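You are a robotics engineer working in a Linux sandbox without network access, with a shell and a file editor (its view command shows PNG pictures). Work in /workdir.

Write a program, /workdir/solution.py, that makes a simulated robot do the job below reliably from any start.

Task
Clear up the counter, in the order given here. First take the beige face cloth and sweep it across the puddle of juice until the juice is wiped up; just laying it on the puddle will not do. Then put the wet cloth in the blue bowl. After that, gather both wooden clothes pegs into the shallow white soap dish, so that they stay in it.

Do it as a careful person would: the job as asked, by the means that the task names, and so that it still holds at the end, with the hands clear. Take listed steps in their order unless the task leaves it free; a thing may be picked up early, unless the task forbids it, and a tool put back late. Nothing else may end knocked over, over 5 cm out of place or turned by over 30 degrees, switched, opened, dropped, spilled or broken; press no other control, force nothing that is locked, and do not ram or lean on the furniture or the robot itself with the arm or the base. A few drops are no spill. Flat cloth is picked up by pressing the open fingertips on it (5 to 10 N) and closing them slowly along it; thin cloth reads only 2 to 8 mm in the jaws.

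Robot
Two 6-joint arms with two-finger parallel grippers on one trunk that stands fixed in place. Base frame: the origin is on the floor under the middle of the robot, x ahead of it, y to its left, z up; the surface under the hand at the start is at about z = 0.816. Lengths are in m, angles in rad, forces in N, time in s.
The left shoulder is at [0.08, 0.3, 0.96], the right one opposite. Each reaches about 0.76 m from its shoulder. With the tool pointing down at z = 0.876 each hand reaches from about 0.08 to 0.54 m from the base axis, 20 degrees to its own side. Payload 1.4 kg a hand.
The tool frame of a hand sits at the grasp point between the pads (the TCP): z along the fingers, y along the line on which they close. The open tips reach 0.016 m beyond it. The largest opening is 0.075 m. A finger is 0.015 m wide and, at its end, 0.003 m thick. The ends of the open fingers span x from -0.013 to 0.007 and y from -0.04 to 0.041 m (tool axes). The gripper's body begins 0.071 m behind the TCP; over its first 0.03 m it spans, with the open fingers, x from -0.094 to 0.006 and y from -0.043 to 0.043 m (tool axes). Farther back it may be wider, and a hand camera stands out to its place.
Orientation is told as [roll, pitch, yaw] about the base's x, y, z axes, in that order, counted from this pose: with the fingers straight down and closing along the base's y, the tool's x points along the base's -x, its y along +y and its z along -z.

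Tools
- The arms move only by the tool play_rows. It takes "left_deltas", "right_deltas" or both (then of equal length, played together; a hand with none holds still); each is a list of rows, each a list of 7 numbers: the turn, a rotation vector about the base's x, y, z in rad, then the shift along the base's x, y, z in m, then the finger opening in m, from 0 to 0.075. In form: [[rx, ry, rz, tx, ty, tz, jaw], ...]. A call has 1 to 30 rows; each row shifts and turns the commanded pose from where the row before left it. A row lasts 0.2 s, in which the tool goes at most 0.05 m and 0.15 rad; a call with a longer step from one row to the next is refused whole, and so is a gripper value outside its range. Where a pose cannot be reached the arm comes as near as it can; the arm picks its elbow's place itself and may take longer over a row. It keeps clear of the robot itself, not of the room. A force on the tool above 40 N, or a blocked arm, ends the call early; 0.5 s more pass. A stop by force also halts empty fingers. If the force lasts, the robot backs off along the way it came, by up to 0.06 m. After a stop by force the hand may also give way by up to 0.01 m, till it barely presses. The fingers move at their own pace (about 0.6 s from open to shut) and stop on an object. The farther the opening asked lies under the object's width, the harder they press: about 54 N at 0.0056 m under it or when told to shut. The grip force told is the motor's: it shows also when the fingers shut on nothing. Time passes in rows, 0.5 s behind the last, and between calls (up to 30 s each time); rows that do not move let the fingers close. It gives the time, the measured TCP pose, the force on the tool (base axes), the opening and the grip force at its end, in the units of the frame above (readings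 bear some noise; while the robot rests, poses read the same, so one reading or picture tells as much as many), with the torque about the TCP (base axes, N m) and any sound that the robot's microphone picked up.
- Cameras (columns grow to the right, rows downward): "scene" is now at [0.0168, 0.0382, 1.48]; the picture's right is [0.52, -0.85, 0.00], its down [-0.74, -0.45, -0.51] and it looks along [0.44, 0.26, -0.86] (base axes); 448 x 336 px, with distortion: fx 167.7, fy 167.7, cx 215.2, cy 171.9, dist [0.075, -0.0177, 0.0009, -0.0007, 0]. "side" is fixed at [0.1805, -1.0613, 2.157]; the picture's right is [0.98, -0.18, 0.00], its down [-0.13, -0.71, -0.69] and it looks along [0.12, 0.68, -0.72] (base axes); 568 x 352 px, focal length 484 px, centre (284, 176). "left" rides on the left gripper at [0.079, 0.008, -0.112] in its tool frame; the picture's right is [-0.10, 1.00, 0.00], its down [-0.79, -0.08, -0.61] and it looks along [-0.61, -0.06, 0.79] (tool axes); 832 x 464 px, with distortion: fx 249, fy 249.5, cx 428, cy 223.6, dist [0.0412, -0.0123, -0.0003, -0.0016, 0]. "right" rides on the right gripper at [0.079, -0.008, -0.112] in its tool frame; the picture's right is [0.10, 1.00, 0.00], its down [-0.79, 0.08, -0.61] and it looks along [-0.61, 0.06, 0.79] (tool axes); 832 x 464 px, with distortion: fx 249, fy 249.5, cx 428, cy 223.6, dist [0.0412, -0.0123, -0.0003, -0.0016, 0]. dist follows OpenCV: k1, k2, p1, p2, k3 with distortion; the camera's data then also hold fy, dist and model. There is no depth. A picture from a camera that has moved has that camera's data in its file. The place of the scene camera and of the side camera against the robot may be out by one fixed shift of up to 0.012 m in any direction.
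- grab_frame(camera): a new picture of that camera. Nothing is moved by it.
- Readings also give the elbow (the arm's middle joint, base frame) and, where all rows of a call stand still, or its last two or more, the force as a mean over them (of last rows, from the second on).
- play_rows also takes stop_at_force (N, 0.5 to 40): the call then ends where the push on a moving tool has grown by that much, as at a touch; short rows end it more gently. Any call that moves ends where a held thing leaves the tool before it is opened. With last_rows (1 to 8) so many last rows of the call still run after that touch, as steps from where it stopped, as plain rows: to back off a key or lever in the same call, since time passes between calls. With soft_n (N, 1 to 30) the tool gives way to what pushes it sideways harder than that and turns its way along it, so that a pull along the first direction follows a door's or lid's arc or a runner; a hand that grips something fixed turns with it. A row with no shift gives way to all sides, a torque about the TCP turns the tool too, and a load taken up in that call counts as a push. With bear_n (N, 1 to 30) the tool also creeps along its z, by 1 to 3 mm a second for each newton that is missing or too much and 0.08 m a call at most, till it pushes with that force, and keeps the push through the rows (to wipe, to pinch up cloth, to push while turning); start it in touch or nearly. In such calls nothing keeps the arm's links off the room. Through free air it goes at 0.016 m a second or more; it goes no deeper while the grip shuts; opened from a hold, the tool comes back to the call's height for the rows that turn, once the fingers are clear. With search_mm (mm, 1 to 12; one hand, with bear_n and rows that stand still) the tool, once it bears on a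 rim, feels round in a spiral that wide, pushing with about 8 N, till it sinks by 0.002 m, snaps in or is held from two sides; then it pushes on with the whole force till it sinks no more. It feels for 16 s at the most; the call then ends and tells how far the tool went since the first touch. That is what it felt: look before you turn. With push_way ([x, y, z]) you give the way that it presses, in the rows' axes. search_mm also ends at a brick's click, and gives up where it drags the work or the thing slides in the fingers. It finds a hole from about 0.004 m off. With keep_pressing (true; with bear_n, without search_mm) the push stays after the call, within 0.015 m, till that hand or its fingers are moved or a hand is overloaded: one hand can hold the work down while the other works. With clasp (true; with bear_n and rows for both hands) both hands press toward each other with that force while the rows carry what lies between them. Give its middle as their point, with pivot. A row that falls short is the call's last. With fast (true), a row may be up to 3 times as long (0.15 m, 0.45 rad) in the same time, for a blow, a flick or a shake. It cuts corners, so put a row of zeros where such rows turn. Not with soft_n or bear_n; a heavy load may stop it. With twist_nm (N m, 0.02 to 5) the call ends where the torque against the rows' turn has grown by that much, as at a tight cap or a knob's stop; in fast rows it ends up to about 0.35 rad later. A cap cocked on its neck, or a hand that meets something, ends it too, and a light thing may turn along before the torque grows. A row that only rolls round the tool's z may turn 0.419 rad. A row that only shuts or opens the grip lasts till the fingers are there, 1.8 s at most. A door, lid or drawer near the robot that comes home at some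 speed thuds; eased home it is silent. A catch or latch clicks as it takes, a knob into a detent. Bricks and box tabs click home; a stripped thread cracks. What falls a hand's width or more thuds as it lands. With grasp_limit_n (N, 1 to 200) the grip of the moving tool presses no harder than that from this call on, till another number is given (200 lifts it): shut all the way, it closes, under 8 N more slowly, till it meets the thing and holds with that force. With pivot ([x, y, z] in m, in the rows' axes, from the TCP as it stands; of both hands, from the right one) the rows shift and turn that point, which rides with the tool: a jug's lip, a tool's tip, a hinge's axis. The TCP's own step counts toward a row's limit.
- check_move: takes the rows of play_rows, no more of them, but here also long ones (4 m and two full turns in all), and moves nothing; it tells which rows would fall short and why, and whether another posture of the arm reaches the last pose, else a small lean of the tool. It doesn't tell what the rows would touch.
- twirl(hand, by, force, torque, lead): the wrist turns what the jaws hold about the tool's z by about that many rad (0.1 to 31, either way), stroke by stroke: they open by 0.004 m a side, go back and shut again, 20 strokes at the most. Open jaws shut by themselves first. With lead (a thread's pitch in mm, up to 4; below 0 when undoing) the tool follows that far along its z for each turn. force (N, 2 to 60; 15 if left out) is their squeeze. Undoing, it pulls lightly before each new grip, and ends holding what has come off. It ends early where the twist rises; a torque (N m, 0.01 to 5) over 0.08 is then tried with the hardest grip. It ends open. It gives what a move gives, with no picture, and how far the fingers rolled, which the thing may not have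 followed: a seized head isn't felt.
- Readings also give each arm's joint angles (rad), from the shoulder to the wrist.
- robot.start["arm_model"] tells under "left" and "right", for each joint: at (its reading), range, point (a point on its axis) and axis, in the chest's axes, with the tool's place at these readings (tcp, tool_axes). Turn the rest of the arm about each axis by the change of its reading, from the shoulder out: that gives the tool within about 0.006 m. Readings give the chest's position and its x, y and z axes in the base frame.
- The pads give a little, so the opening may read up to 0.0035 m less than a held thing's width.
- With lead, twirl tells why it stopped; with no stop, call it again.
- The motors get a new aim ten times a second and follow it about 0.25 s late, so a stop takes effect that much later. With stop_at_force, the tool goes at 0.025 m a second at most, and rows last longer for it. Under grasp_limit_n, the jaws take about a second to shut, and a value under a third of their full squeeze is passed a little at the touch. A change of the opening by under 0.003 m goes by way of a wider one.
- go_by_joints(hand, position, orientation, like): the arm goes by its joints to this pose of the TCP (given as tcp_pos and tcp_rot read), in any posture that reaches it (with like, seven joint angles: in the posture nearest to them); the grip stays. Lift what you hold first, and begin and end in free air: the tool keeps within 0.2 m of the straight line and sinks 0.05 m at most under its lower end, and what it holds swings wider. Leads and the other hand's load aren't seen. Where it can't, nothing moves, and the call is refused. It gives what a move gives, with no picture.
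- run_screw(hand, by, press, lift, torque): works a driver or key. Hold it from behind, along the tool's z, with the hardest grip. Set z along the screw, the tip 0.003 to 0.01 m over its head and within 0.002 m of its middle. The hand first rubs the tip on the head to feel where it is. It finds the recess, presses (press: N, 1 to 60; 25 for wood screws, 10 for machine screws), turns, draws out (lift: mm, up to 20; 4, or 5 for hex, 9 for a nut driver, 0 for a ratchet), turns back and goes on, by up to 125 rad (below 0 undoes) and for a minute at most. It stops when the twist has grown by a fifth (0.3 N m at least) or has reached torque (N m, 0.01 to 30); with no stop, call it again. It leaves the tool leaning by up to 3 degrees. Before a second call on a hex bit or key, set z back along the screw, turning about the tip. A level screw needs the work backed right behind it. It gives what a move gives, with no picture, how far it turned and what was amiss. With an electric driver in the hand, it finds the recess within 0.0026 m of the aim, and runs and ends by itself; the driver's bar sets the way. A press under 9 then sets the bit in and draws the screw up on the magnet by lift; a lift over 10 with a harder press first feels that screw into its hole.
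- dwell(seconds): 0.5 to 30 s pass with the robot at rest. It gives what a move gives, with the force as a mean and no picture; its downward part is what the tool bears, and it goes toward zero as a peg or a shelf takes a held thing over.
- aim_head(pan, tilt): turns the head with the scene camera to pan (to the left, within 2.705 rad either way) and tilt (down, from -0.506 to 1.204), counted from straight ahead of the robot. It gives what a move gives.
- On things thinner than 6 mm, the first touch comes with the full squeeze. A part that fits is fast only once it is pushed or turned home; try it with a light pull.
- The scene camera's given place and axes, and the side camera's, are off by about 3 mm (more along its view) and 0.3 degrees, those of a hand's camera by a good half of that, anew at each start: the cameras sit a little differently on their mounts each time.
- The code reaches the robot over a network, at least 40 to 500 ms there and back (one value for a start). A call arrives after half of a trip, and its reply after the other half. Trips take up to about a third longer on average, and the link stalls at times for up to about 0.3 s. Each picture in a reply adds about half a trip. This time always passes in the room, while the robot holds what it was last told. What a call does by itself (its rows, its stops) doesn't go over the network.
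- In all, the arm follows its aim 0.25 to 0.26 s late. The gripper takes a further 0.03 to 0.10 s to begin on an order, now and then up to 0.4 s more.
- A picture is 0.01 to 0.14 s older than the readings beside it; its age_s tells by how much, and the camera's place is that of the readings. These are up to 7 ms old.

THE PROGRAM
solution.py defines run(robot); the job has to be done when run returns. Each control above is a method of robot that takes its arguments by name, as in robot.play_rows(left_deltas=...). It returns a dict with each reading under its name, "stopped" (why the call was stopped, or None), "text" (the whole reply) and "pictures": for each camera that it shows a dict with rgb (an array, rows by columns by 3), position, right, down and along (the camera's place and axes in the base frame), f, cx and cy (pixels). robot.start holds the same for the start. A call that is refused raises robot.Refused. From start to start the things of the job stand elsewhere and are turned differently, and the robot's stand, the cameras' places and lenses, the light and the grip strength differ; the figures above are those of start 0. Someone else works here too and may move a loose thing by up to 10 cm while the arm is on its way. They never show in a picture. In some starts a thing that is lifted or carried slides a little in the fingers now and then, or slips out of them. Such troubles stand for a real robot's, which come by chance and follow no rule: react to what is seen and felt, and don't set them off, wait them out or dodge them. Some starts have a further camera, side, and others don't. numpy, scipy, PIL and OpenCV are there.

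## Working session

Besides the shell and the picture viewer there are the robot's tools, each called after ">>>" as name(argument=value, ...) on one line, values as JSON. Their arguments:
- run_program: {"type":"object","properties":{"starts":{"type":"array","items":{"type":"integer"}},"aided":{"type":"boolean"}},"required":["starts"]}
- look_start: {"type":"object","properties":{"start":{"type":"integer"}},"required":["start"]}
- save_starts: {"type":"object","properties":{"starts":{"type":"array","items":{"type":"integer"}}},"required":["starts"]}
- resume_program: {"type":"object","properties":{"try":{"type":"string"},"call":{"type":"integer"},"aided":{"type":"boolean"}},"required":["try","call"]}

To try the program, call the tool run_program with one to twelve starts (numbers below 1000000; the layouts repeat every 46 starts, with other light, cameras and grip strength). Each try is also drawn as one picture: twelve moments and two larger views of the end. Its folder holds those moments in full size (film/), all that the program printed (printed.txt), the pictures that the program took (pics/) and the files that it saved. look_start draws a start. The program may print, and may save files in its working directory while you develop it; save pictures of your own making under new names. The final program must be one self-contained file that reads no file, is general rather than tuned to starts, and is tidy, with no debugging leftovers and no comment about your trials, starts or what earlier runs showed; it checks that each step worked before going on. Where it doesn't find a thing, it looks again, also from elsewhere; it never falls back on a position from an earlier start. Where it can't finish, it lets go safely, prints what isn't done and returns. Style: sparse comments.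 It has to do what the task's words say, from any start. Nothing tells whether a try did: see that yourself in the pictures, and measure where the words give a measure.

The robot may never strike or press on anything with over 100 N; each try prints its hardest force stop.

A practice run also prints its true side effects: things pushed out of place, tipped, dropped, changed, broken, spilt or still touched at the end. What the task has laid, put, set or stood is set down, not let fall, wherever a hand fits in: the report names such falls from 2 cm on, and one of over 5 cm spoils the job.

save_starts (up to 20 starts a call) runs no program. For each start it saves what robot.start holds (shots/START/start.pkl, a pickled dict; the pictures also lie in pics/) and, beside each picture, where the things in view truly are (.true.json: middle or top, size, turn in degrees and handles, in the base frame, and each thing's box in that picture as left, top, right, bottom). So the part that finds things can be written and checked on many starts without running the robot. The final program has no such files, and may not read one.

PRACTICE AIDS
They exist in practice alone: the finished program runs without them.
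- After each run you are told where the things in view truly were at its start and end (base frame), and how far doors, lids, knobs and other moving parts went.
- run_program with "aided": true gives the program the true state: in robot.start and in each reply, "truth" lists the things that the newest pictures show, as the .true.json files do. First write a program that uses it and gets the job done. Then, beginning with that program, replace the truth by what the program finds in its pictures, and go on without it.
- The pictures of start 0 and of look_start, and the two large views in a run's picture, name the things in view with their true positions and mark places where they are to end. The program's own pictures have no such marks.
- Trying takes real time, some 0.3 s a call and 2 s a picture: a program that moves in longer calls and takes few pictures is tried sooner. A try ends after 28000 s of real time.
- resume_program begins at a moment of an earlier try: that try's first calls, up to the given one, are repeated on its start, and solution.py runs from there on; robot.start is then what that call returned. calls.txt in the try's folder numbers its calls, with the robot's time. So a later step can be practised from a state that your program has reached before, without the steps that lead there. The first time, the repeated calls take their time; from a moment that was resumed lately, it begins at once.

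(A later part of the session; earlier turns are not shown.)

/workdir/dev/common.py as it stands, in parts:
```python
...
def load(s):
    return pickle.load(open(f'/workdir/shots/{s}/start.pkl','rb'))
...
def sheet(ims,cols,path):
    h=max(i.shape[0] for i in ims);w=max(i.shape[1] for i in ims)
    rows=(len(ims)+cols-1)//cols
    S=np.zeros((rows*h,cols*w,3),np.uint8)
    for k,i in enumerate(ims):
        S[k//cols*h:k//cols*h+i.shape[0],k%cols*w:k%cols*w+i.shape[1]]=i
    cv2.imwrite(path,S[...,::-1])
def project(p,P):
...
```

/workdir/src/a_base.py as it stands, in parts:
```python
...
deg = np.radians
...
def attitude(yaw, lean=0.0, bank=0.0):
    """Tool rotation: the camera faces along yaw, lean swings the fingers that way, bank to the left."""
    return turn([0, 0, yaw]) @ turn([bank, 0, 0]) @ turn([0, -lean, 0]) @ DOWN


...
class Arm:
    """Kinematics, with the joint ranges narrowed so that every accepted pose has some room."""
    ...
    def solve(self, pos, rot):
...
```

```bash
cd /workdir && cat dev/wrap.py && cat dev/e4.py && cat dev/common.py && cat dev/sh.py && cat dev/manh.py
```

```text
import pickle as _pk, traceback as _tb
_LOG=[];_TXT=[]
def note(*a): _TXT.append(' '.join(str(np.round(x,4)) if isinstance(x,(np.ndarray,float,np.floating)) else str(x) for x in a))
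class _Rec:
    def __init__(s,r): s._r=r;s.start=r.start;s.Refused=r.Refused;_LOG.append(('start',{},r.start))
    def __getattr__(s,n):
        f=getattr(s._r,n)
        def g(**k):
            r=f(**k)
            lite=dict(r);lite['pictures']={c:{a:b for a,b in p.items() if a!='rgb'}|{'png':cv2.imencode('.jpg',p['rgb'],[1,97,cv2.IMWRITE_JPEG_SAMPLING_FACTOR,cv2.IMWRITE_JPEG_SAMPLING_FACTOR_444])[1].tobytes()} for c,p in r.get('pictures',{}).items()}
            _LOG.append((n,k,lite))
            st=[x.name for x in _tb.extract_stack()[:-1] if x.filename.endswith('solution.py') or x.filename=='<string>']
            if 'left_tcp_pos' in r:
                extra=[l[:110] for l in r['text'].split('\n') if not l.startswith(('time_s','left_','right_','chest','head','left joints','right joints'))]
                note(len(_LOG)-1,r['time_s'],'/'.join(st[-4:]),r['left_tcp_pos'],np.degrees(r['left_tcp_rot']).round(),'F',r['left_wrist_force'],'jaw',r['left_opening'],r['left_finger_force'],extra or '')
            else: note(len(_LOG)-1,n,k if n=='grab_frame' else '','/'.join(st[-4:]))
            return r
        return g
_run=run
def run(robot):
    try: _run(_Rec(robot))
    finally:
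        _pk.dump(_LOG,open('log.pkl','wb'));open('notes.txt','w').write('\n'.join(_TXT)+'\n')


def run(robot):
    h=Hand(robot);h.view(robot.start['pictures']['left'])
    def pic(*c):
        for x in c: robot.grab_frame(camera=x)
    h.move(h.pos+[0,0,.06],jaw=0)
    h.move([.385,.22,1.08],attitude(0,deg(18)));h.look()
    h.move([.52,.3,1.05],attitude(0,deg(30)));h.look();note(np.degrees(h.error.offsets))
    T=robot.start['truth'];c=np.array([t for t in T if t['name']=='face cloth'][0]['centre']);b=np.array([t for t in T if t['name']=='small plastic bowl'][0]['centre'])
    pud=c[:2]+[-.215,-.09]
    R=attitude(0,deg(39));g=np.array([c[0],c[1]-.005])
    while h.aim(at(g,.03),R) is None: g[0]-=.002
    note('g',g)
    h.move(at(g-[.015,0],.08),R,jaw=.06);h.move(at(g,.03),R,step=.015);h.look()
    h.move(at(g,TIP-.006),R,step=.008);pic('left')
    rows=[[0,0.02,0,0,0,-.002,.06]]*2
    h.play(rows);pic('left')
    h.play([[0]*6+[j] for j in np.linspace(.052,0,8)]);pic('left')
    h.move(at(g-[.02,0],.08),R,step=.015);pic('left')
    h.move(at([pud[0]+.08,g[1]],.25),R,step=.02);pic('left','side')
    h.move(at(pud+[.08,0],.25),R,step=.02);pic('left','side')
    Rw=attitude(h.arm.bearing(pud)/2,deg(22))
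    h.move(at(pud+[.07,0],.04),Rw,step=.015);pic('left','side')
    h.move(at(pud+[.07,0],TIP+.002),Rw,step=.01)
    h.move(at(pud+[-.04,0],TIP+.002),Rw,step=.01);pic('left','side')
    h.move(at(pud+[0,0],.26),Rw,step=.02)
    h.move(at(pud+[-.06,.13],.27),attitude(0,deg(20)),step=.02);pic('left','side','scene')
    h.move(at(b,.31),attitude(h.arm.bearing(b),deg(30)),step=.02);pic('left','side','scene')
    for z in (.24,.18,.12,.07):
        h.move(at(b,z),attitude(h.arm.bearing(b),deg(20)),step=.012);pic('left','side')
    h.set_jaw(.03);h.move(at(b,.17));pic('left','side')
    h.move([.385,.22,1.08],attitude(0,deg(18)),jaw=0);h.look()
import pickle,json,glob,os,numpy as np,cv2
def load(s):
    return pickle.load(open(f'/workdir/shots/{s}/start.pkl','rb'))
def truth(s):
    th={}
    for f in glob.glob(f'/workdir/shots/{s}/pics/*.true.json'):
        for t in json.load(open(f))['things']:
            th[(t['name'],tuple(t['centre']))]=t
    out={}
    for k,t in sorted(th.items()):
        out.setdefault(k[0],[]).append(t)
    return out
def sheet(ims,cols,path):
    h=max(i.shape[0] for i in ims);w=max(i.shape[1] for i in ims)
    rows=(len(ims)+cols-1)//cols
    S=np.zeros((rows*h,cols*w,3),np.uint8)
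    for k,i in enumerate(ims):
        S[k//cols*h:k//cols*h+i.shape[0],k%cols*w:k%cols*w+i.shape[1]]=i
    cv2.imwrite(path,S[...,::-1])
def project(p,P):
    P=np.asarray(P,float)
    R=np.array([p['right'],p['down'],p['along']])
    q=(P-np.array(p['position']))@R.T
    x=q[...,0]/q[...,2];y=q[...,1]/q[...,2]
    d=p.get('dist')
    if d is not None:
        k1,k2,p1,p2,k3=d
        r2=x*x+y*y;k=1+k1*r2+k2*r2*r2+k3*r2**3
        x,y=x*k+2*p1*x*y+p2*(r2+2*x*x),y*k+p1*(r2+2*y*y)+2*p2*x*y
    return np.stack([p['f']*x+p['cx'],p.get('fy',p['f'])*y+p['cy']],-1)
def top(p,z=0.816,x0=.25,x1=1.05,y0=-.25,y1=.65,res=.001):
    xs=np.arange(x1,x0,-res);ys=np.arange(y1,y0,-res)
    X,Y=np.meshgrid(xs,ys,indexing='ij')
    uv=project(p,np.stack([X,Y,np.full_like(X,z)],-1)).astype(np.float32)
    im=cv2.remap(p['rgb'],uv[...,0],uv[...,1],cv2.INTER_CUBIC)
    return im
def grid(im,x0=.25,x1=1.05,y0=-.25,y1=.65,res=.001):
    for x in np.arange(np.ceil(x0*10)/10,x1,.1):
        r=int((x1-x)/res);cv2.line(im,(0,r),(im.shape[1],r),(255,255,0),1);cv2.putText(im,f'{x:.1f}',(0,r-2),0,.4,(255,255,0))
    for y in np.arange(np.ceil(y0*10)/10,y1,.1):
        c=int((y1-y)/res);cv2.line(im,(c,0),(c,im.shape[0]),(255,255,0),1);cv2.putText(im,f'{y:.1f}',(c+2,12),0,.4,(255,255,0))
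    return im
import sys,glob
from common import *
run,cam=sys.argv[1],sys.argv[2]
fs=sorted(glob.glob(f'/workdir/runs/{run}*/pics/*_{cam}.png'))
if len(sys.argv)>5:
    a,b=map(int,sys.argv[5].split(':'));fs=fs[a:b]
sc=float(sys.argv[3]) if len(sys.argv)>3 else 1
cols=int(sys.argv[4]) if len(sys.argv)>4 else 3
ims=[]
for f in fs:
    im=cv2.imread(f)[...,::-1].copy()
    if cam in('left','right'): im=im[::-1,::-1].copy()
    im=cv2.resize(im,None,fx=sc,fy=sc,interpolation=cv2.INTER_AREA if sc<1 else cv2.INTER_CUBIC)
    cv2.putText(im,os.path.basename(f)[:3],(5,20),0,.6,(255,255,0),2);ims.append(im)
sheet(ims,cols,f'/workdir/dev/{cam}.png');print(len(fs))
from common import *
from scipy.spatial.transform import Rotation as Rot
from scipy.optimize import least_squares
import campose
DOWN=np.diag([-1.,1.,-1.])
def rays(p,uv):
    K=np.array([[p['f'],0,p['cx']],[0,p.get('fy',p['f']),p['cy']],[0,0,1]])
    n=cv2.undistortPointsIter(np.asarray(uv,float).reshape(-1,1,2),K,np.array(p.get('dist',np.zeros(5)),float),None,None,(3,40,1e-9)).reshape(-1,2)
    return np.c_[n,np.ones(len(n))]@np.array([p['right'],p['down'],p['along']])
def segs(p,hand=True):
    g=cv2.cvtColor(p['rgb'],cv2.COLOR_RGB2GRAY)
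    g=np.clip(g*(1.5*128/max(np.median(g),40))-50,0,255).astype(np.uint8)
    L=cv2.createLineSegmentDetector(cv2.LSD_REFINE_STD,0.8,0.6,1.0).detect(g)[0].reshape(-1,2,2)
    m=L.mean(1);ln=np.linalg.norm(L[:,0]-L[:,1],axis=1)
    ok=ln>18
    if hand: ok&=~((m[:,1]>170)&(np.abs(m[:,0]-425)<np.interp(m[:,1],[170,320,380,464],[80,215,190,130])))
    L=L[ok];ln=ln[ok]
    a=rays(p,L[:,0]);b=rays(p,L[:,1]);n=np.cross(a,b);n/=np.linalg.norm(n,axis=1)[:,None]
    return L,n,ln
def manh(n,ln):
    w=np.minimum(ln,150)
    g=np.radians(np.arange(-8,8.1,1.))
    G=np.stack(np.meshgrid(g,g,g,indexing='ij'),-1).reshape(-1,3)
    Rs=Rot.from_rotvec(G).as_matrix()
    e=np.abs(np.einsum('kij,nj->kni',Rs,n)).min(2)
    sc=(np.exp(-.5*(e/.012)**2)*w).sum(1)*np.exp(-.5*(G**2).sum(1)/.2**2)
    r=Rot.from_rotvec(G[sc.argmax()])
    for s in (.012,.009,.006,.006,.006):
        m=r.apply(n);k=np.abs(m).argmin(1);e=m[np.arange(len(m)),k]
        J=np.cross(m,np.eye(3)[k]);W=w*np.exp(-.5*(e/s)**2)
        Hs=J.T@(J*W[:,None])
        r=Rot.from_rotvec(-np.linalg.solve(Hs+np.eye(3)*1,J.T@(W*e)))*r
    return r,np.linalg.eigvalsh(Hs),k,W/w
def frames(run):
    L=pickle.load(open(f'/workdir/runs/{run}/log.pkl','rb'));last=None
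    for t,r in L:
        if 'left_tcp_pos' in r: last=r
        if 'left' in r.get('pictures',{}): yield r['pictures']['left'],last,r.get('truth')
if __name__=='__main__':
  np.set_printoptions(precision=1,suppress=True,linewidth=200)
  for run in ('007_start14','007_start9'):
    ims=[]
    for p,rd,tr in frames(run):
        L,n,ln=segs(p);r,ev,k,W=manh(n,ln)
        q=dict(p);tcp=np.array(rd['left_tcp_pos'])
        for a in('right','down','along'): q[a]=r.apply(p[a])
        q['position']=tcp+r.apply(p['position']-tcp)
        Rt=Rot.from_euler('xyz',rd['left_tcp_rot']).as_matrix()@DOWN
        print(np.degrees(r.as_rotvec()),'tool',np.degrees(Rt.T@r.as_rotvec()),ev.round(),len(n),np.array(rd['left_joint angles']))
        im=p['rgb'].copy()
        for l,kk,ww in zip(L,k,W):
            if ww>.3: cv2.line(im,tuple(l[0].astype(int)),tuple(l[1].astype(int)),[(255,0,0),(0,255,0),(0,0,255)][kk],2)
        for t in tr:
            P=t.get('corners',[t['centre']])
            for uv in project(q,P): cv2.circle(im,tuple(np.clip(uv,-999,9999).astype(int)),4,(255,255,0),-1)
        ims.append(cv2.resize(im[::-1,::-1],None,fx=.55,fy=.55,interpolation=cv2.INTER_AREA))
    sheet(ims,4,'a.png');print()
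```

```bash
cd /workdir && cat runs/008_start6/notes.txt; echo; cat runs/008_start7/notes.txt; ls runs/008_start6 runs/008_start6/pics
```

```text
1 1.4 run/move/path/play [0.3928, 0.3007, 0.9477] [-0.  1.  0.] F [0.1, -0.7, -2.5] jaw 0.0002 43.5 
2 3.3 run/move/path/play [0.3884, 0.2203, 1.08] [  1. -18.   2.] F [0.4, 1.3, -2.2] jaw 0.0002 43.5 
3 grab_frame {'camera': 'left'} run/run/look
4 5.5 run/move/path/play [0.5125, 0.2993, 1.0551] [  1. -26.   3.] F [-8.3, -1.3, -4.3] jaw 0.0002 43.0 
5 grab_frame {'camera': 'left'} run/run/look
[-4.1514 -1.3214 -2.0203]
g [0.683 0.273]
6 9.1 run/move/path/play [0.6687, 0.272, 0.8862] [  0. -34.   1.] F [10.0, -0.6, -0.3] jaw 0.0598 0.0 
7 10.3 run/move/path/play [0.6933, 0.2717, 0.8723] [ -0. -39.   2.] F [-1.1, -0.5, 1.4] jaw 0.0598 0.0 
8 grab_frame {'camera': 'left'} run/run/look
9 12.4 run/move/path/play [0.6882, 0.275, 0.8373] [  0. -37.   3.] F [0.4, -0.2, 3.1] jaw 0.0598 0.1 
10 grab_frame {'camera': 'left'} run/run/pic
11 13.4 run/run/play [0.6736, 0.2753, 0.807] [  1. -31.   2.] F [1.6, -0.6, -0.8] jaw 0.0598 0.1 
12 grab_frame {'camera': 'left'} run/run/pic
13 19.7 run/run/play [0.6818, 0.2744, 0.8247] [  1. -33.   3.] F [-0.5, -0.1, 3.8] jaw 0.004 56.6 
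14 grab_frame {'camera': 'left'} run/run/pic
15 21.4 run/move/path/play [0.6592, 0.2756, 0.8744] [  1. -33.   2.] F [9.4, -0.4, -1.3] jaw 0.004 57.3 
16 grab_frame {'camera': 'left'} run/run/pic
17 24.6 run/move/path/play [0.6261, 0.2737, 1.054] [ -0. -42.   3.] F [1.5, 0.2, -0.6] jaw 0.004 57.3 
18 grab_frame {'camera': 'left'} run/run/pic
19 grab_frame {'camera': 'side'} run/run/pic
20 26.8 run/move/path/play [0.631, 0.1883, 1.0873] [ -4. -52.   5.] F [-5.8, 2.3, -2.7] jaw 0.004 57.1 
21 grab_frame {'camera': 'left'} run/run/pic
22 grab_frame {'camera': 'side'} run/run/pic
23 31.1 run/move/path/play [0.6261, 0.1861, 0.862] [  0. -25.  -3.] F [-10.1, 2.8, 0.0] jaw 0.004 56.8 
24 grab_frame {'camera': 'left'} run/run/pic
25 grab_frame {'camera': 'side'} run/run/pic
26 32.5 run/move/path/play [0.6179, 0.1881, 0.836] [  0. -21.  -4.] F [0.4, -0.4, 2.9] jaw 0.004 57.1 
27 35.4 run/move/path/play [0.59, 0.1764, 0.902] [ -2. -39.  -3.] F [-1.1, 1.1, 11.1] jaw 0.004 56.7 
28 grab_frame {'camera': 'left'} run/run/pic
29 grab_frame {'camera': 'side'} run/run/pic
30 38.5 run/move/path/play [0.4681, 0.1999, 0.987] [  2. -10.  -5.] F [-6.2, 2.6, -5.0] jaw 0.004 56.8 
31 41.0 run/move/path/play [0.4884, 0.3149, 1.1] [  1. -26.   1.] F [2.4, -1.6, 3.0] jaw 0.004 56.4 
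32 grab_frame {'camera': 'left'} run/run/pic
33 grab_frame {'camera': 'side'} run/run/pic
34 grab_frame {'camera': 'scene'} run/run/pic
35 47.5 run/move/path/play [0.5075, -0.025, 1.1201] [ -1. -50. -32.] F [4.0, -3.7, 3.6] jaw 0.0039 56.9 
36 grab_frame {'camera': 'left'} run/run/pic
37 grab_frame {'camera': 'side'} run/run/pic
38 grab_frame {'camera': 'scene'} run/run/pic
39 50.4 run/move/path/play [0.5104, -0.0311, 1.0638] [ -1. -43. -34.] F [-10.1, 6.6, -6.7] jaw 0.0039 57.5 
40 grab_frame {'camera': 'left'} run/run/pic
41 grab_frame {'camera': 'side'} run/run/pic
42 53.0 run/move/path/play [0.5088, -0.0328, 0.993] [ -0. -34. -34.] F [-5.1, 4.4, -2.6] jaw 0.0039 57.0 
43 grab_frame {'camera': 'left'} run/run/pic
44 grab_frame {'camera': 'side'} run/run/pic
45 55.2 run/move/path/play [0.5072, -0.0327, 0.9312] [  0. -27. -34.] F [5.1, -2.0, -0.2] jaw 0.0039 56.8 
46 grab_frame {'camera': 'left'} run/run/pic
47 grab_frame {'camera': 'side'} run/run/pic
48 57.0 run/move/path/play [0.5043, -0.0277, 0.8777] [  1. -20. -34.] F [5.4, -5.2, -2.0] jaw 0.0039 57.3 
49 grab_frame {'camera': 'left'} run/run/pic
50 grab_frame {'camera': 'side'} run/run/pic
51 58.4 run/run/set_jaw/play [0.507, -0.0307, 0.8867] [  1. -22. -34.] F [2.2, -2.1, 0.4] jaw 0.0298 0.1 
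52 60.0 run/move/path/play [0.5078, -0.0295, 0.9779] [  0. -30. -35.] F [1.5, -1.1, -0.4] jaw 0.0298 0.0 
53 grab_frame {'camera': 'left'} run/run/pic
54 grab_frame {'camera': 'side'} run/run/pic
55 62.9 run/move/path/play [0.3861, 0.2161, 1.0847] [  1. -19.   2.] F [-0.1, -0.6, -0.9] jaw 0.0 43.3 
56 grab_frame {'camera': 'left'} run/run/look

1 1.4 run/move/path/play [0.3958, 0.3008, 0.938] [-1.  1.  0.] F [-0.3, 0.4, -2.3] jaw 0.0001 42.7 
2 3.3 run/move/path/play [0.3866, 0.2197, 1.0836] [  2. -17.   1.] F [-3.7, 1.7, -4.8] jaw 0.0001 42.8 
3 grab_frame {'camera': 'left'} run/run/look
4 5.7 run/move/path/play [0.5158, 0.2994, 1.0541] [  1. -29.   2.] F [-11.9, -0.1, -6.6] jaw 0.0001 42.1 
5 grab_frame {'camera': 'left'} run/run/look
[-1.1578 -1.2629 -1.1331]
g [0.697 0.323]
6 9.3 run/move/path/play [0.6854, 0.324, 0.9039] [  0. -39.   1.] F [4.5, -0.3, 0.8] jaw 0.0607 0.0 
7 10.8 run/move/path/play [0.6964, 0.323, 0.8419] [  0. -37.   1.] F [-9.1, -0.3, 1.4] jaw 0.0607 0.0 
8 grab_frame {'camera': 'left'} run/run/look
9 12.2 run/move/path/play [0.7047, 0.3233, 0.8358] [  0. -40.   1.] F [2.4, 0.2, 1.5] jaw 0.0607 0.0 
10 grab_frame {'camera': 'left'} run/run/pic
11 13.4 run/run/play [0.704, 0.3235, 0.8346] [  0. -39.   1.] F [0.6, 0.0, 2.6] jaw 0.0607 0.0 
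12 grab_frame {'camera': 'left'} run/run/pic
13 22.8 run/run/play [0.7063, 0.3235, 0.8348] [  0. -39.   1.] F [3.6, 0.7, 2.4] jaw 0.0066 23.4 
14 grab_frame {'camera': 'left'} run/run/pic
15 24.7 run/move/path/play [0.6699, 0.323, 0.8758] [  0. -35.   1.] F [11.1, 0.1, 0.1] jaw 0.0066 22.9 
16 grab_frame {'camera': 'left'} run/run/pic
17 28.1 run/move/path/play [0.6264, 0.3215, 1.058] [  0. -44.   1.] F [-7.8, -0.3, -4.7] jaw 0.0066 23.3 
18 grab_frame {'camera': 'left'} run/run/pic
19 grab_frame {'camera': 'side'} run/run/pic
20 30.4 run/move/path/play [0.6295, 0.2386, 1.074] [ -1. -47.   2.] F [6.7, -1.1, 2.8] jaw 0.0066 23.1 
21 grab_frame {'camera': 'left'} run/run/pic
22 grab_frame {'camera': 'side'} run/run/pic
23 34.6 run/move/path/play [0.6188, 0.2382, 0.8588] [  1. -23.  -2.] F [7.6, -2.6, 0.0] jaw 0.0065 23.1 
24 grab_frame {'camera': 'left'} run/run/pic
25 grab_frame {'camera': 'side'} run/run/pic
26 36.5 run/move/path/play [0.6257, 0.2375, 0.8481] [  1. -23.  -2.] F [4.8, -1.5, 1.7] jaw 0.0065 22.9 
27 39.6 run/move/path/play [0.5357, 0.238, 0.8418] [  1. -26.  -2.] F [9.8, -0.9, 3.1] jaw 0.0065 22.7 
28 grab_frame {'camera': 'left'} run/run/pic
29 grab_frame {'camera': 'side'} run/run/pic
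30 43.5 run/move/path/play [0.5212, 0.2403, 1.0537] [  0. -26.  -2.] F [-6.7, 1.2, -5.6] jaw 0.0065 23.2 
31 45.8 run/move/path/play [0.4904, 0.3651, 1.0892] [  1. -25.   1.] F [0.6, -0.4, 1.3] jaw 0.0065 22.9 
32 grab_frame {'camera': 'left'} run/run/pic
33 grab_frame {'camera': 'side'} run/run/pic
34 grab_frame {'camera': 'scene'} run/run/pic
35 52.8 run/move/path/play [0.5173, -0.0096, 1.1244] [ -0. -52. -32.] F [-8.3, 6.1, -8.3] jaw 0.0064 22.1 
36 grab_frame {'camera': 'left'} run/run/pic
37 grab_frame {'camera': 'side'} run/run/pic
38 grab_frame {'camera': 'scene'} run/run/pic
39 56.1 run/move/path/play [0.5213, -0.0171, 1.0595] [  0. -42. -33.] F [3.6, -2.9, 3.0] jaw 0.0063 22.0 
40 grab_frame {'camera': 'left'} run/run/pic
41 grab_frame {'camera': 'side'} run/run/pic
42 59.4 run/move/path/play [0.5166, -0.0166, 0.9958] [  1. -33. -33.] F [3.3, -1.7, 1.7] jaw 0.0063 22.3 
43 grab_frame {'camera': 'left'} run/run/pic
44 grab_frame {'camera': 'side'} run/run/pic
45 61.8 run/move/path/play [0.52, -0.0163, 0.9325] [  1. -27. -33.] F [-5.4, 3.5, -2.0] jaw 0.0063 21.8 
46 grab_frame {'camera': 'left'} run/run/pic
47 grab_frame {'camera': 'side'} run/run/pic
48 63.8 run/move/path/play [0.5195, -0.0153, 0.8873] [  1. -23. -33.] F [7.1, -5.7, 0.4] jaw 0.0063 22.0 
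49 grab_frame {'camera': 'left'} run/run/pic
50 grab_frame {'camera': 'side'} run/run/pic
51 65.4 run/run/set_jaw/play [0.5187, -0.0153, 0.8869] [  1. -23. -33.] F [-2.7, 1.2, -0.2] jaw 0.0303 0.0 
52 67.1 run/move/path/play [0.5206, -0.0161, 0.9814] [  0. -33. -33.] F [6.7, -5.6, 3.3] jaw 0.0303 0.1 
53 grab_frame {'camera': 'left'} run/run/pic
54 grab_frame {'camera': 'side'} run/run/pic
55 70.3 run/move/path/play [0.3855, 0.2194, 1.0843] [  1. -17.   1.] F [-5.4, 2.3, -6.4] jaw 0.0002 39.3 
56 grab_frame {'camera': 'left'} run/run/look
runs/008_start6:
calls.txt
film
film.png
log.pkl
notes.txt
pics
printed.txt
solution.py

runs/008_start6/pics:
000_left.json
000_left.png
000_right.json
000_right.png
000_scene.json
000_scene.png
000_side.json
000_side.png
003_left.json
003_left.png
006_left.json
006_left.png
009_left.json
009_left.png
012_left.json
012_left.png
014_left.json
014_left.png
017_left.json
017_left.png
019_left.json
019_left.png
021_left.json
021_left.png
022_side.json
022_side.png
025_left.json
025_left.png
026_side.json
026_side.png
028_left.json
028_left.png
029_side.json
029_side.png
033_left.json
033_left.png
034_side.json
034_side.png
038_left.json
038_left.png
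039_side.json
039_side.png
040_scene.json
040_scene.png
043_left.json
043_left.png
044_side.json
044_side.png
045_scene.json
045_scene.png
047_left.json
047_left.png
048_side.json
048_side.png
051_left.json
051_left.png
052_side.json
052_side.png
054_left.json
054_left.png
055_side.json
055_side.png
057_left.json
057_left.png
058_side.json
058_side.png
062_left.json
062_left.png
063_side.json
063_side.png
065_left.json
065_left.png
```

```bash
cd /workdir && python3 -c "
import pickle,numpy as np
np.set_printoptions(precision=3,suppress=True,linewidth=200)
L=pickle.load(open('runs/008_start6/log.pkl','rb'))
for i,(n,k,r) in enumerate(L[:32]):
    if 'left_tcp_pos' in r:
        d=np.array(k.get('left_deltas',[[0]*7]))
        print(i,r['time_s'],np.array(r['left_tcp_pos']),np.array(r['left_joint angles']),len(d),d[:,:6].sum(0))
print(L[11][2]['text']);print(L[27][2]['text'])
print(L[0][2]['arm_model']['left'])
"; cat runs/008_start6/calls.txt | head -40; cat runs/008_start6/printed.txt
```

```text
0 0.0 [0.394 0.301 0.892] [-0.003  0.459  0.     1.611  1.084  1.564 -0.005] 1 [0 0 0 0 0 0]
1 1.4 [0.393 0.301 0.948] [-0.005  0.429  0.     1.433  1.3    1.564 -0.005] 2 [-0.    0.    0.    0.    0.    0.06]
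2 3.3 [0.388 0.22  1.08 ] [0.253 0.22  0.    1.164 1.457 1.67  0.269] 6 [ 0.03  -0.339  0.034 -0.008 -0.081  0.132]
4 5.5 [0.512 0.299 1.055] [0.01  0.555 0.    0.822 1.316 1.607 0.052] 6 [-0.001 -0.135  0.008  0.132  0.08  -0.03 ]
6 9.1 [0.669 0.272 0.886] [0.056 1.18  0.    0.435 0.934 1.623 0.066] 8 [ 0.001 -0.161 -0.014  0.155 -0.026 -0.159]
7 10.3 [0.693 0.272 0.872] [0.054 1.213 0.    0.461 0.789 1.625 0.073] 3 [-0.001 -0.015  0.014  0.014  0.001 -0.04 ]
9 12.4 [0.688 0.275 0.837] [0.051 1.239 0.    0.531 0.737 1.634 0.079] 6 [ 0.005  0.072  0.005 -0.01   0.001 -0.045]
11 13.4 [0.674 0.275 0.807] [0.052 1.403 0.    0.279 0.929 1.637 0.082] 2 [ 0.     0.04   0.     0.     0.    -0.004]
13 19.7 [0.682 0.274 0.825] [0.054 1.386 0.    0.258 0.922 1.639 0.082] 8 [0. 0. 0. 0. 0. 0.]
15 21.4 [0.659 0.276 0.874] [0.052 1.103 0.    0.621 0.846 1.637 0.079] 5 [-0.006 -0.031 -0.01  -0.019 -0.001  0.071]
17 24.6 [0.626 0.274 1.054] [0.059 0.901 0.    0.333 1.173 1.635 0.079] 10 [-0.013 -0.213 -0.008 -0.029 -0.003  0.192]
20 26.8 [0.631 0.188 1.087] [0.229 0.719 0.    0.635 0.885 1.744 0.192] 5 [-0.03  -0.118 -0.002  0.004 -0.086  0.012]
23 31.1 [0.626 0.186 0.862] [0.209 1.204 0.    0.435 1.065 1.644 0.14 ] 16 [ 0.057  0.494 -0.104 -0.011 -0.    -0.231]
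26 32.5 [0.618 0.188 0.836] [0.204 1.312 0.    0.305 1.154 1.625 0.122] 3 [ 0.008  0.059 -0.018 -0.006  0.002 -0.027]
27 35.4 [0.59  0.176 0.902] [0.246 0.654 0.    1.367 0.442 1.663 0.15 ] 11 [ 0.02   0.056 -0.001 -0.108 -0.    -0.001]
30 38.5 [0.468 0.2   0.987] [0.248 0.63  0.    0.949 1.388 1.628 0.159] 9 [ 0.008  0.09  -0.003 -0.04   0.012  0.174]
31 41.0 [0.488 0.315 1.1  ] [-0.031  0.576  0.     0.576  1.539  1.576 -0.009] 8 [-0.018 -0.235  0.119  0.022  0.118  0.099]
time_s: 13.4
left_tcp_pos: [0.6736, 0.2753, 0.807]
left_tcp_rot: [0.019, -0.534, 0.042]
left_wrist_force: [1.6, -0.6, -0.8]
left_wrist_torque: [0.03, 0.09, -0.03]
left_opening: 0.0598
left_finger_force: 0.1
left_joint angles: [0.052, 1.403, 0.0, 0.279, 0.929, 1.637, 0.082]
left_elbow: [0.3406, 0.285, 1.0035]
right_tcp_pos: [0.3962, -0.3031, 0.8841]
right_tcp_rot: [-0.005, 0.002, 0.0]
right_wrist_force: [-0.3, -0.8, 0.7]
right_wrist_torque: [0.0, -0.02, 0.0]
right_opening: 0.075
right_finger_force: 0.1
right_joint angles: [-0.005, 0.468, 0.0, 1.63, 1.047, 1.576, -0.007]
right_elbow: [0.1983, -0.3018, 1.1964]
left joints allow a turn about the tool's z of: [2.094, -1.92]
chest position: [0.0, -0.0, 0.96]
chest axes: [[1.0, 0.0, 0.0], [0.0, 1.0, 0.0], [0.0, 0.0, 1.0]]
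head pan, tilt: [0.063, 1.042]
time_s: 35.4
left_tcp_pos: [0.59, 0.1764, 0.902]
left_tcp_rot: [-0.03, -0.682, -0.052]
left_wrist_force: [-1.1, 1.1, 11.1]
left_wrist_torque: [-0.01, -0.21, -0.02]
left_opening: 0.004
left_finger_force: 56.7
left_joint angles: [0.246, 0.654, 0.0, 1.367, 0.442, 1.663, 0.15]
left_elbow: [0.2347, 0.253, 1.1698]
right_tcp_pos: [0.3962, -0.303, 0.8841]
right_tcp_rot: [-0.005, 0.002, 0.002]
right_wrist_force: [-0.5, 1.0, 0.1]
right_wrist_torque: [0.01, 0.0, 0.02]
right_opening: 0.075
right_finger_force: 0.1
right_joint angles: [-0.005, 0.468, 0.0, 1.63, 1.047, 1.576, -0.007]
right_elbow: [0.1983, -0.3018, 1.1964]
left joints allow a turn about the tool's z of: [2.269, -1.92]
chest position: [-0.0001, -0.0001, 0.96]
chest axes: [[1.0, 0.0, 0.0001], [0.0, 1.0, 0.0001], [-0.0001, -0.0001, 1.0]]
head pan, tilt: [0.063, 1.042]
{'at': [-0.00419, 0.4592, 0.0, 1.61076, 1.08315, 1.56469, -0.00489], 'range': [[-2.58309, 3.01942], [-1.53589, 2.05949], [0.0, 0.0], [0.03491, 3.05433], [-1.53589, 1.53589], [0.03491, 3.10669], [-2.05949, 2.05949]], 'point': [[0.06, 0.3, -0.0409], [0.08, 0.3001, 0.0], [0.08, 0.3001, 0.0], [0.197, 0.3005, 0.2367], [0.4408, 0.3015, 0.1721], [0.4795, 0.3017, 0.0976], [0.4396, 0.3013, 0.0628]], 'axis': [[0.0, 0.0, -1.0], [-0.0041, 1.0, 0.0], [0.0, 0.0, 0.0], [-0.0041, 1.0, 0.0], [-0.0041, 1.0, 0.0], [0.9999, 0.0041, -0.0114], [0.0114, 0.0062, 0.9999]], 'slides': [False, False, False, False, False, False, False], 'tcp': [0.3941, 0.3006, -0.0677], 'tool_axes': [[-0.9999, 0.0008, 0.0114], [0.0007, 1.0, -0.0062], [-0.0114, -0.0062, -0.9999]]}
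1 1.4 s play_rows
2 3.3 s play_rows
3 3.3 s grab_frame
4 5.5 s play_rows
5 5.5 s grab_frame
6 9.1 s play_rows
7 10.3 s play_rows
8 10.4 s grab_frame
9 12.4 s play_rows
10 12.4 s grab_frame
11 13.4 s play_rows
12 13.5 s grab_frame
13 19.7 s play_rows
14 19.8 s grab_frame
15 21.4 s play_rows
16 21.4 s grab_frame
17 24.6 s play_rows
18 24.6 s grab_frame
19 24.7 s grab_frame
20 26.8 s play_rows
21 26.8 s grab_frame
22 26.9 s grab_frame
23 31.1 s play_rows
24 31.1 s grab_frame
25 31.2 s grab_frame
26 32.5 s play_rows
27 35.4 s play_rows
28 35.5 s grab_frame
29 35.5 s grab_frame
30 38.5 s play_rows
31 41.0 s play_rows
32 41.1 s grab_frame
33 41.2 s grab_frame
34 41.3 s grab_frame
35 47.5 s play_rows
36 47.5 s grab_frame
37 47.6 s grab_frame
38 47.7 s grab_frame
39 50.4 s play_rows
40 50.4 s grab_frame
```

```bash
cd /workdir && python3 -c "
import pickle,numpy as np
from scipy.spatial.transform import Rotation as R
np.set_printoptions(precision=4,suppress=True,linewidth=200)
D=np.diag([-1.,1,-1])
for run in ('008_start6','008_start7'):
  L=pickle.load(open(f'runs/{run}/log.pkl','rb'))
  for i,(n,k,r) in enumerate(L):
    if 'left_tcp_pos' in r: last=r
    if 'left' in r.get('pictures',{}):
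        p=r['pictures']['left'];Rt=R.from_euler('xyz',last['left_tcp_rot']).as_matrix()@D
        if i==0: off=Rt.T@(np.array(p['position'])-last['left_tcp_pos']);A=np.array([p[a] for a in('right','down','along')])@Rt
        Rc=np.array([p[a] for a in('right','down','along')]).T@A
        tcp=np.array(p['position'])-Rc@off
        print(i,np.array(last['left_tcp_pos']),tcp-last['left_tcp_pos'],np.degrees(R.from_matrix(Rc@Rt.T).as_rotvec()).round(1),p.get('age_s'))
print(L[3][2].keys(),L[3][2]['text'])
"
```

```text
0 [0.3943 0.3008 0.8925] [ 0. -0. -0.] [-0.  0.  0.] 0.088
3 [0.3884 0.2203 1.08  ] [0.0003 0.0002 0.001 ] [-0.   0.1  0. ] 0.084
5 [0.5125 0.2993 1.0551] [0.0002 0.0006 0.0011] [-0. -0. -0.] 0.075
8 [0.6933 0.2717 0.8723] [-0.0001  0.0007  0.0006] [ 0.   0.1 -0. ] 0.08
10 [0.6882 0.275  0.8373] [-0.0007  0.     -0.001 ] [-0.   0.4 -0. ] 0.088
12 [0.6736 0.2753 0.807 ] [-0.0005  0.0001 -0.0014] [-0.   0.3 -0. ] 0.077
14 [0.6818 0.2744 0.8247] [0.0002 0.0001 0.0014] [0. 0. 0.] 0.097
16 [0.6592 0.2756 0.8744] [-0.0002 -0.0001  0.0007] [ 0.   0.1 -0.1] 0.079
18 [0.6261 0.2737 1.054 ] [ 0.0003  0.0003 -0.0003] [-0.   0.2  0. ] 0.069
21 [0.631  0.1883 1.0873] [ 0.0002  0.0001 -0.    ] [ 0.   0.1 -0. ] 0.08
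24 [0.6261 0.1861 0.862 ] [ 0.0016 -0.0003  0.0037] [-0.1 -0.5  0. ] 0.075
28 [0.59   0.1764 0.902 ] [-0.0001  0.0001  0.0004] [ 0.1  0.2 -0. ] 0.086
32 [0.4884 0.3149 1.1   ] [-0.0001  0.0004  0.0006] [-0.   0.1 -0.1] 0.068
36 [ 0.5075 -0.025   1.1201] [ 0.0005 -0.0008  0.0011] [ 0.1  0.1 -0. ] 0.081
40 [ 0.5104 -0.0311  1.0638] [ 0.      0.0001 -0.0007] [ 0.2  0.4 -0.1] 0.092
43 [ 0.5088 -0.0328  0.993 ] [ 0.0004 -0.0004 -0.0006] [ 0.2  0.2 -0. ] 0.083
46 [ 0.5072 -0.0327  0.9312] [ 0.001  -0.0008  0.0028] [-0.1 -0.2 -0. ] 0.074
49 [ 0.5043 -0.0277  0.8777] [ 0.0001 -0.0003 -0.002 ] [0.3 0.4 0. ] 0.08
53 [ 0.5078 -0.0295  0.9779] [ 0.0009 -0.0008  0.0004] [0.1 0.1 0.1] 0.073
56 [0.3861 0.2161 1.0847] [-0.0008  0.0006 -0.0005] [0.1 0.4 0. ] 0.064
0 [0.3969 0.3005 0.8838] [ 0.  0. -0.] [-0.  0. -0.] 0.022
3 [0.3866 0.2197 1.0836] [0.0004 0.0002 0.0001] [-0.1 -0.  -0.1] 0.036
5 [0.5158 0.2994 1.0541] [0.0008 0.0008 0.0002] [-0.  -0.1  0. ] 0.039
8 [0.6964 0.323  0.8419] [0.0007 0.0006 0.0001] [-0.  -0.1 -0.1] 0.022
10 [0.7047 0.3233 0.8358] [ 0.      0.0002 -0.0013] [ 0.   0.2 -0. ] 0.023
12 [0.704  0.3235 0.8346] [0.0008 0.0001 0.0003] [ 0. -0. -0.] 0.031
14 [0.7063 0.3235 0.8348] [0.0006 0.0004 0.    ] [-0.  0. -0.] 0.049
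16 [0.6699 0.323  0.8758] [0.0005 0.0003 0.0002] [ 0. -0.  0.] 0.031
18 [0.6264 0.3215 1.058 ] [0.0011 0.0006 0.0016] [ 0.  -0.3  0. ] 0.021
21 [0.6295 0.2386 1.074 ] [0.001  0.0004 0.0003] [-0.   0.1 -0.1] 0.044
24 [0.6188 0.2382 0.8588] [ 0.0004  0.0004 -0.0004] [0. 0. 0.] 0.026
28 [0.5357 0.238  0.8418] [0.0004 0.0002 0.    ] [-0.1 -0.  -0.1] 0.041
32 [0.4904 0.3651 1.0892] [ 0.0004  0.0007 -0.    ] [ 0.   0.  -0.1] 0.018
36 [ 0.5173 -0.0096  1.1244] [ 0.     -0.0004  0.0006] [-0.  -0.1 -0. ] 0.02
40 [ 0.5213 -0.0171  1.0595] [ 0.0001 -0.     -0.0003] [ 0. -0. -0.] 0.024
43 [ 0.5166 -0.0166  0.9958] [0.0003 0.0001 0.0002] [-0. -0.  0.] 0.037
46 [ 0.52   -0.0163  0.9325] [-0.0002 -0.0001  0.0004] [-0.  -0.  -0.1] 0.02
49 [ 0.5195 -0.0153  0.8873] [-0.0003  0.0003 -0.0004] [-0.   0.  -0.1] 0.046
53 [ 0.5206 -0.0161  0.9814] [-0.0005 -0.0007 -0.    ] [-0.  -0.1 -0. ] 0.03
56 [0.3855 0.2194 1.0843] [-0.0004  0.0009  0.0003] [-0.   0.1  0.1] 0.04
dict_keys(['stopped', 'text', 'taken', 'truth', 'pictures']) taken
```

View /workdir/runs/008_start6/pics/034_side.png

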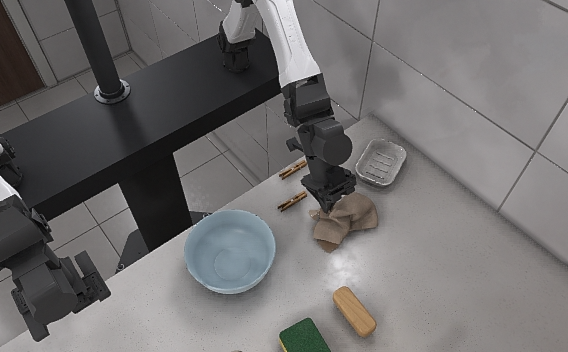

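```bash
cd /workdir/dev && python3 -c "
from common import *
L=pickle.load(open('../runs/008_start6/log.pkl','rb'))
ims=[]
for i,P in ((25,[[0.6261, 0.1861, 0.862]]),(29,[[0.59,0.1764,0.902],[.51,.188,.835]])):
    p=L[i][2]['pictures']['side'];im=cv2.imdecode(np.frombuffer(p['png'],np.uint8),1)
    im=cv2.resize(im,None,fx=3,fy=3,interpolation=cv2.INTER_CUBIC)
    for k,uv in enumerate(project(p,P)): cv2.circle(im,tuple((uv*3+1).astype(int)),5,[(255,0,0),(0,255,0)][k],-1)
    ims.append(im[250:900,700:1300])
p=L[28][2]['pictures']['left'];ims.append(cv2.imdecode(np.frombuffer(p['png'],np.uint8),1)[::-1,::-1][:,116:716])
sheet(ims,3,'a.png')
"
```

```text
(no output)
```

View /workdir/dev/a.png

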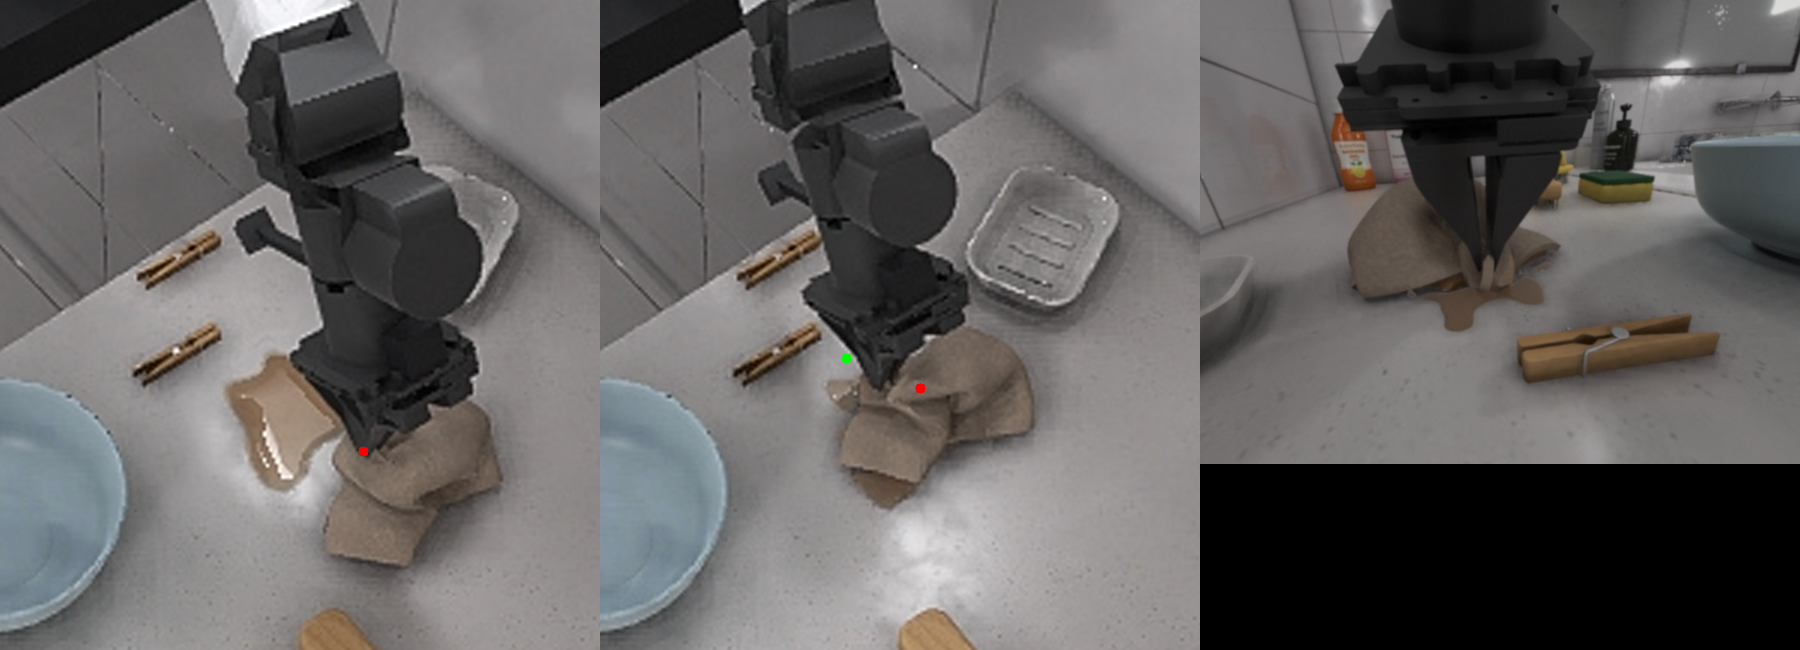

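```bash
cd /workdir/dev && cat campose.py m2.py kin.py | head -120; cd ..; python3 - <<'E'
exec(open('src/a_base.py').read())
import pickle
s=pickle.load(open('shots/6/start.pkl','rb'))
A=Arm(s['arm_model']['left'],np.array(s['chest position']))
A.low[2]=0.04
for z in (0.83,0.95,1.05):
  print('z',z)
  for x in (.52,.56,.6,.62,.64,.66,.68,.70):
    print(x,[ (None if (q:=A.solve(np.array([x,.25,z]),attitude(0,deg(l)))) is None else round(q[2],2)) for l in (0,10,20,30,35,40,45,50,60)])
E
```

```text
from common import *
from scipy.spatial.transform import Rotation as Rot
from scipy.optimize import least_squares
def corners(t):
    if 'corners' in t: return None
    if 'size' not in t: return None
    s=np.array(t['size'])/2
    c=np.array([[a,b,d] for a in(-1,1) for b in(-1,1) for d in(-1,1)])*s
    return Rot.from_euler('z',t['yaw'],degrees=True).apply(c)+t['centre']
def moved(p,x):
    q=dict(p);r=Rot.from_rotvec(x[:3])
    for k in('right','down','along'): q[k]=r.apply(p[k])
    q['position']=np.array(p['position'])+x[3:]
    return q
def fit(p,things):
    T=[t for t in things if 'box' in t and t['name'] in('clothes peg','nail brush','face cloth','soap dish')]
    def f(x):
        q=moved(p,x);out=[]
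        for t in T:
            c=corners(t)
            w=1
            if c is None: c=np.array(t['corners']);w=.5
            if t['name']=='soap dish': w=.1
            uv=project(q,c);b=np.r_[uv.min(0),uv.max(0)]
            out+=list(w*(b-t['box']))
        return np.r_[out,x[3:]*10]
    r=least_squares(f,np.zeros(6),loss='soft_l1')
    return r.x,np.abs(r.fun).mean(),len(T)
if __name__=='__main__':
  np.set_printoptions(precision=1,suppress=True,linewidth=200)
  for s in range(0,30):
    p=load(s)['pictures']['left'];th=json.load(open(f'/workdir/shots/{s}/pics/000_left.true.json'))['things']
    x,e,n=fit(p,th)
    d=load(s);arm=np.array(d['left_tcp_pos'])-p['position']
    tcp=x[3:]+Rot.from_rotvec(x[:3]).apply(arm)-arm
    print(s,n,'rot',np.degrees(x[:3]),'cam shift',x[3:]*1e3,'tcp shift',tcp*1e3,round(e,2))
from manh import *
from campose import corners
np.set_printoptions(precision=1,suppress=True,linewidth=200)
def shift(p,rd,tr):
    L,n,ln=segs(p);r,ev,k,W=manh(n,ln)
    q=dict(p);tcp=np.array(rd['left_tcp_pos'])
    for a in('right','down','along'): q[a]=r.apply(p[a])
    q['position']=tcp+r.apply(p['position']-tcp)
    T=[t for t in tr if t['name']=='clothes peg' and 'box' in t and t['box'][0]>0 and t['box'][2]<832 and t['box'][1]>0]
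    if len(T)<2: return r,None,None
    def f(x):
        qq=dict(q);qq['position']=q['position']+x;out=[]
        for t in T:
            uv=project(qq,corners(t));out+=list(np.r_[uv.min(0),uv.max(0)]-t['box'])
        return np.array(out)
    s=least_squares(f,np.zeros(3))
    return r,s.x,np.abs(s.fun).mean()
A=[]
for s in range(52):
    d=load(s);tr=json.load(open(f'/workdir/shots/{s}/pics/000_left.true.json'))['things']
    r,x,e=shift(d['pictures']['left'],d,tr)
    if x is not None: A.append(np.r_[np.degrees(r.as_rotvec()),x*1e3,e])
A=np.array(A);print(A[:14]);print(A.mean(0),A.std(0),np.abs(A).max(0));print(np.corrcoef(A[:,:6].T)[:3,3:])
for run in ('007_start14','007_start2','007_start5'):
    print(run)
    for p,rd,tr in frames(run):
        r,x,e=shift(p,rd,tr)
        if x is not None: print(np.degrees(r.as_rotvec()),x*1e3,round(e,1),np.array(rd['left_tcp_pos'])*100,np.degrees(rd['left_tcp_rot']).round())
import numpy as np
from scipy.spatial.transform import Rotation as Rot
from scipy.optimize import least_squares
DOWN=np.diag([-1.,1.,-1.])
class Arm:
    def __init__(s,m,chest):
        s.at=np.array(m['at']);s.axis=np.array(m['axis']);s.point=np.array(m['point'])+chest
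        s.rng=np.array(m['range']);s.tcp=np.array(m['tcp'])+chest;s.R=np.array(m['tool_axes']).T
        s.free=[i for i in range(7) if s.rng[i,1]>s.rng[i,0]]
    def fk(s,q,pts=False):
        R=np.eye(3);t=np.zeros(3);P=[]
        for i in s.free:
            P.append(R@s.point[i]+t)
            r=Rot.from_rotvec(s.axis[i]/np.linalg.norm(s.axis[i])*(q[i]-s.at[i])).as_matrix()
            t=t+R@(s.point[i]-r@s.point[i]);R=R@r
        if pts: return R@s.tcp+t,R@s.R,np.array(P)
        return R@s.tcp+t,R@s.R
    def ik(s,p,R,q0=None):
        q=np.array(s.at if q0 is None else q0,float)
        def f(x):
            q[s.free]=x;a,b=s.fk(q)
            return np.r_[a-p,0.2*Rot.from_matrix(b@R.T).as_rotvec()]
        lo,hi=s.rng[s.free].T
        r=least_squares(f,np.clip(q[s.free],lo+1e-3,hi-1e-3),bounds=(lo,hi))
        q[s.free]=r.x
        return q,np.linalg.norm(r.fun)
def tool(yaw=0,lean=0,roll=0):
    return Rot.from_euler('z',yaw).as_matrix()@Rot.from_euler('y',-lean).as_matrix()@Rot.from_euler('z',roll).as_matrix()@DOWN
z 0.83
0.52 [np.float64(0.76), np.float64(1.19), np.float64(1.5), np.float64(1.76), np.float64(1.87), np.float64(1.98), np.float64(2.08), np.float64(2.17), np.float64(2.33)]
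0.56 [None, np.float64(0.79), np.float64(1.22), np.float64(1.53), np.float64(1.66), np.float64(1.78), np.float64(1.88), np.float64(1.98), np.float64(2.15)]
0.6 [None, None, np.float64(0.83), np.float64(1.25), np.float64(1.41), np.float64(1.55), np.float64(1.67), np.float64(1.77), np.float64(1.95)]
0.62 [None, None, np.float64(0.45), np.float64(1.08), np.float64(1.26), np.float64(1.41), np.float64(1.55), np.float64(1.66), np.float64(1.85)]
0.64 [None, None, None, np.float64(0.87), np.float64(1.1), np.float64(1.27), np.float64(1.41), np.float64(1.54), np.float64(1.74)]
0.66 [None, None, None, np.float64(0.55), np.float64(0.89), np.float64(1.1), np.float64(1.27), np.float64(1.41), np.float64(1.62)]
0.68 [None, None, None, None, np.float64(0.58), np.float64(0.9), np.float64(1.1), np.float64(1.26), np.float64(1.5)]
0.7 [None, None, None, None, None, np.float64(0.59), np.float64(0.9), np.float64(1.09), np.float64(1.36)]
z 0.95
0.52 [None, np.float64(0.71), np.float64(1.15), np.float64(1.46), np.float64(1.6), np.float64(1.72), np.float64(1.84), np.float64(1.95), np.float64(2.15)]
0.56 [None, None, np.float64(0.77), np.float64(1.21), np.float64(1.37), np.float64(1.51), np.float64(1.65), np.float64(1.77), np.float64(1.98)]
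0.6 [None, None, None, np.float64(0.85), np.float64(1.08), np.float64(1.26), np.float64(1.42), np.float64(1.56), np.float64(1.79)]
0.62 [None, None, None, np.float64(0.54), np.float64(0.89), np.float64(1.11), np.float64(1.29), np.float64(1.44), np.float64(1.69)]
0.64 [None, None, None, None, np.float64(0.62), np.float64(0.93), np.float64(1.14), np.float64(1.31), np.float64(1.58)]
0.66 [None, None, None, None, None, np.float64(0.67), np.float64(0.96), np.float64(1.16), np.float64(1.46)]
0.68 [None, None, None, None, None, None, np.float64(0.72), np.float64(0.98), np.float64(1.33)]
0.7 [None, None, None, None, None, None, None, np.float64(0.75), np.float64(1.18)]
z 1.05
0.52 [None, None, None, np.float64(0.97), np.float64(1.16), np.float64(1.32), np.float64(1.47), np.float64(1.61), np.float64(1.85)]
0.56 [None, None, None, np.float64(0.47), np.float64(0.85), np.float64(1.08), np.float64(1.26), np.float64(1.41), np.float64(1.68)]
0.6 [None, None, None, None, None, np.float64(0.69), np.float64(0.98), np.float64(1.18), np.float64(1.49)]
0.62 [None, None, None, None, None, None, np.float64(0.77), np.float64(1.03), np.float64(1.38)]
0.64 [None, None, None, None, None, None, np.float64(0.42), np.float64(0.85), np.float64(1.26)]
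0.66 [None, None, None, None, None, None, None, np.float64(0.57), np.float64(1.11)]
0.68 [None, None, None, None, None, None, None, None, np.float64(0.94)]
0.7 [None, None, None, None, None, None, None, None, np.float64(0.71)]
```

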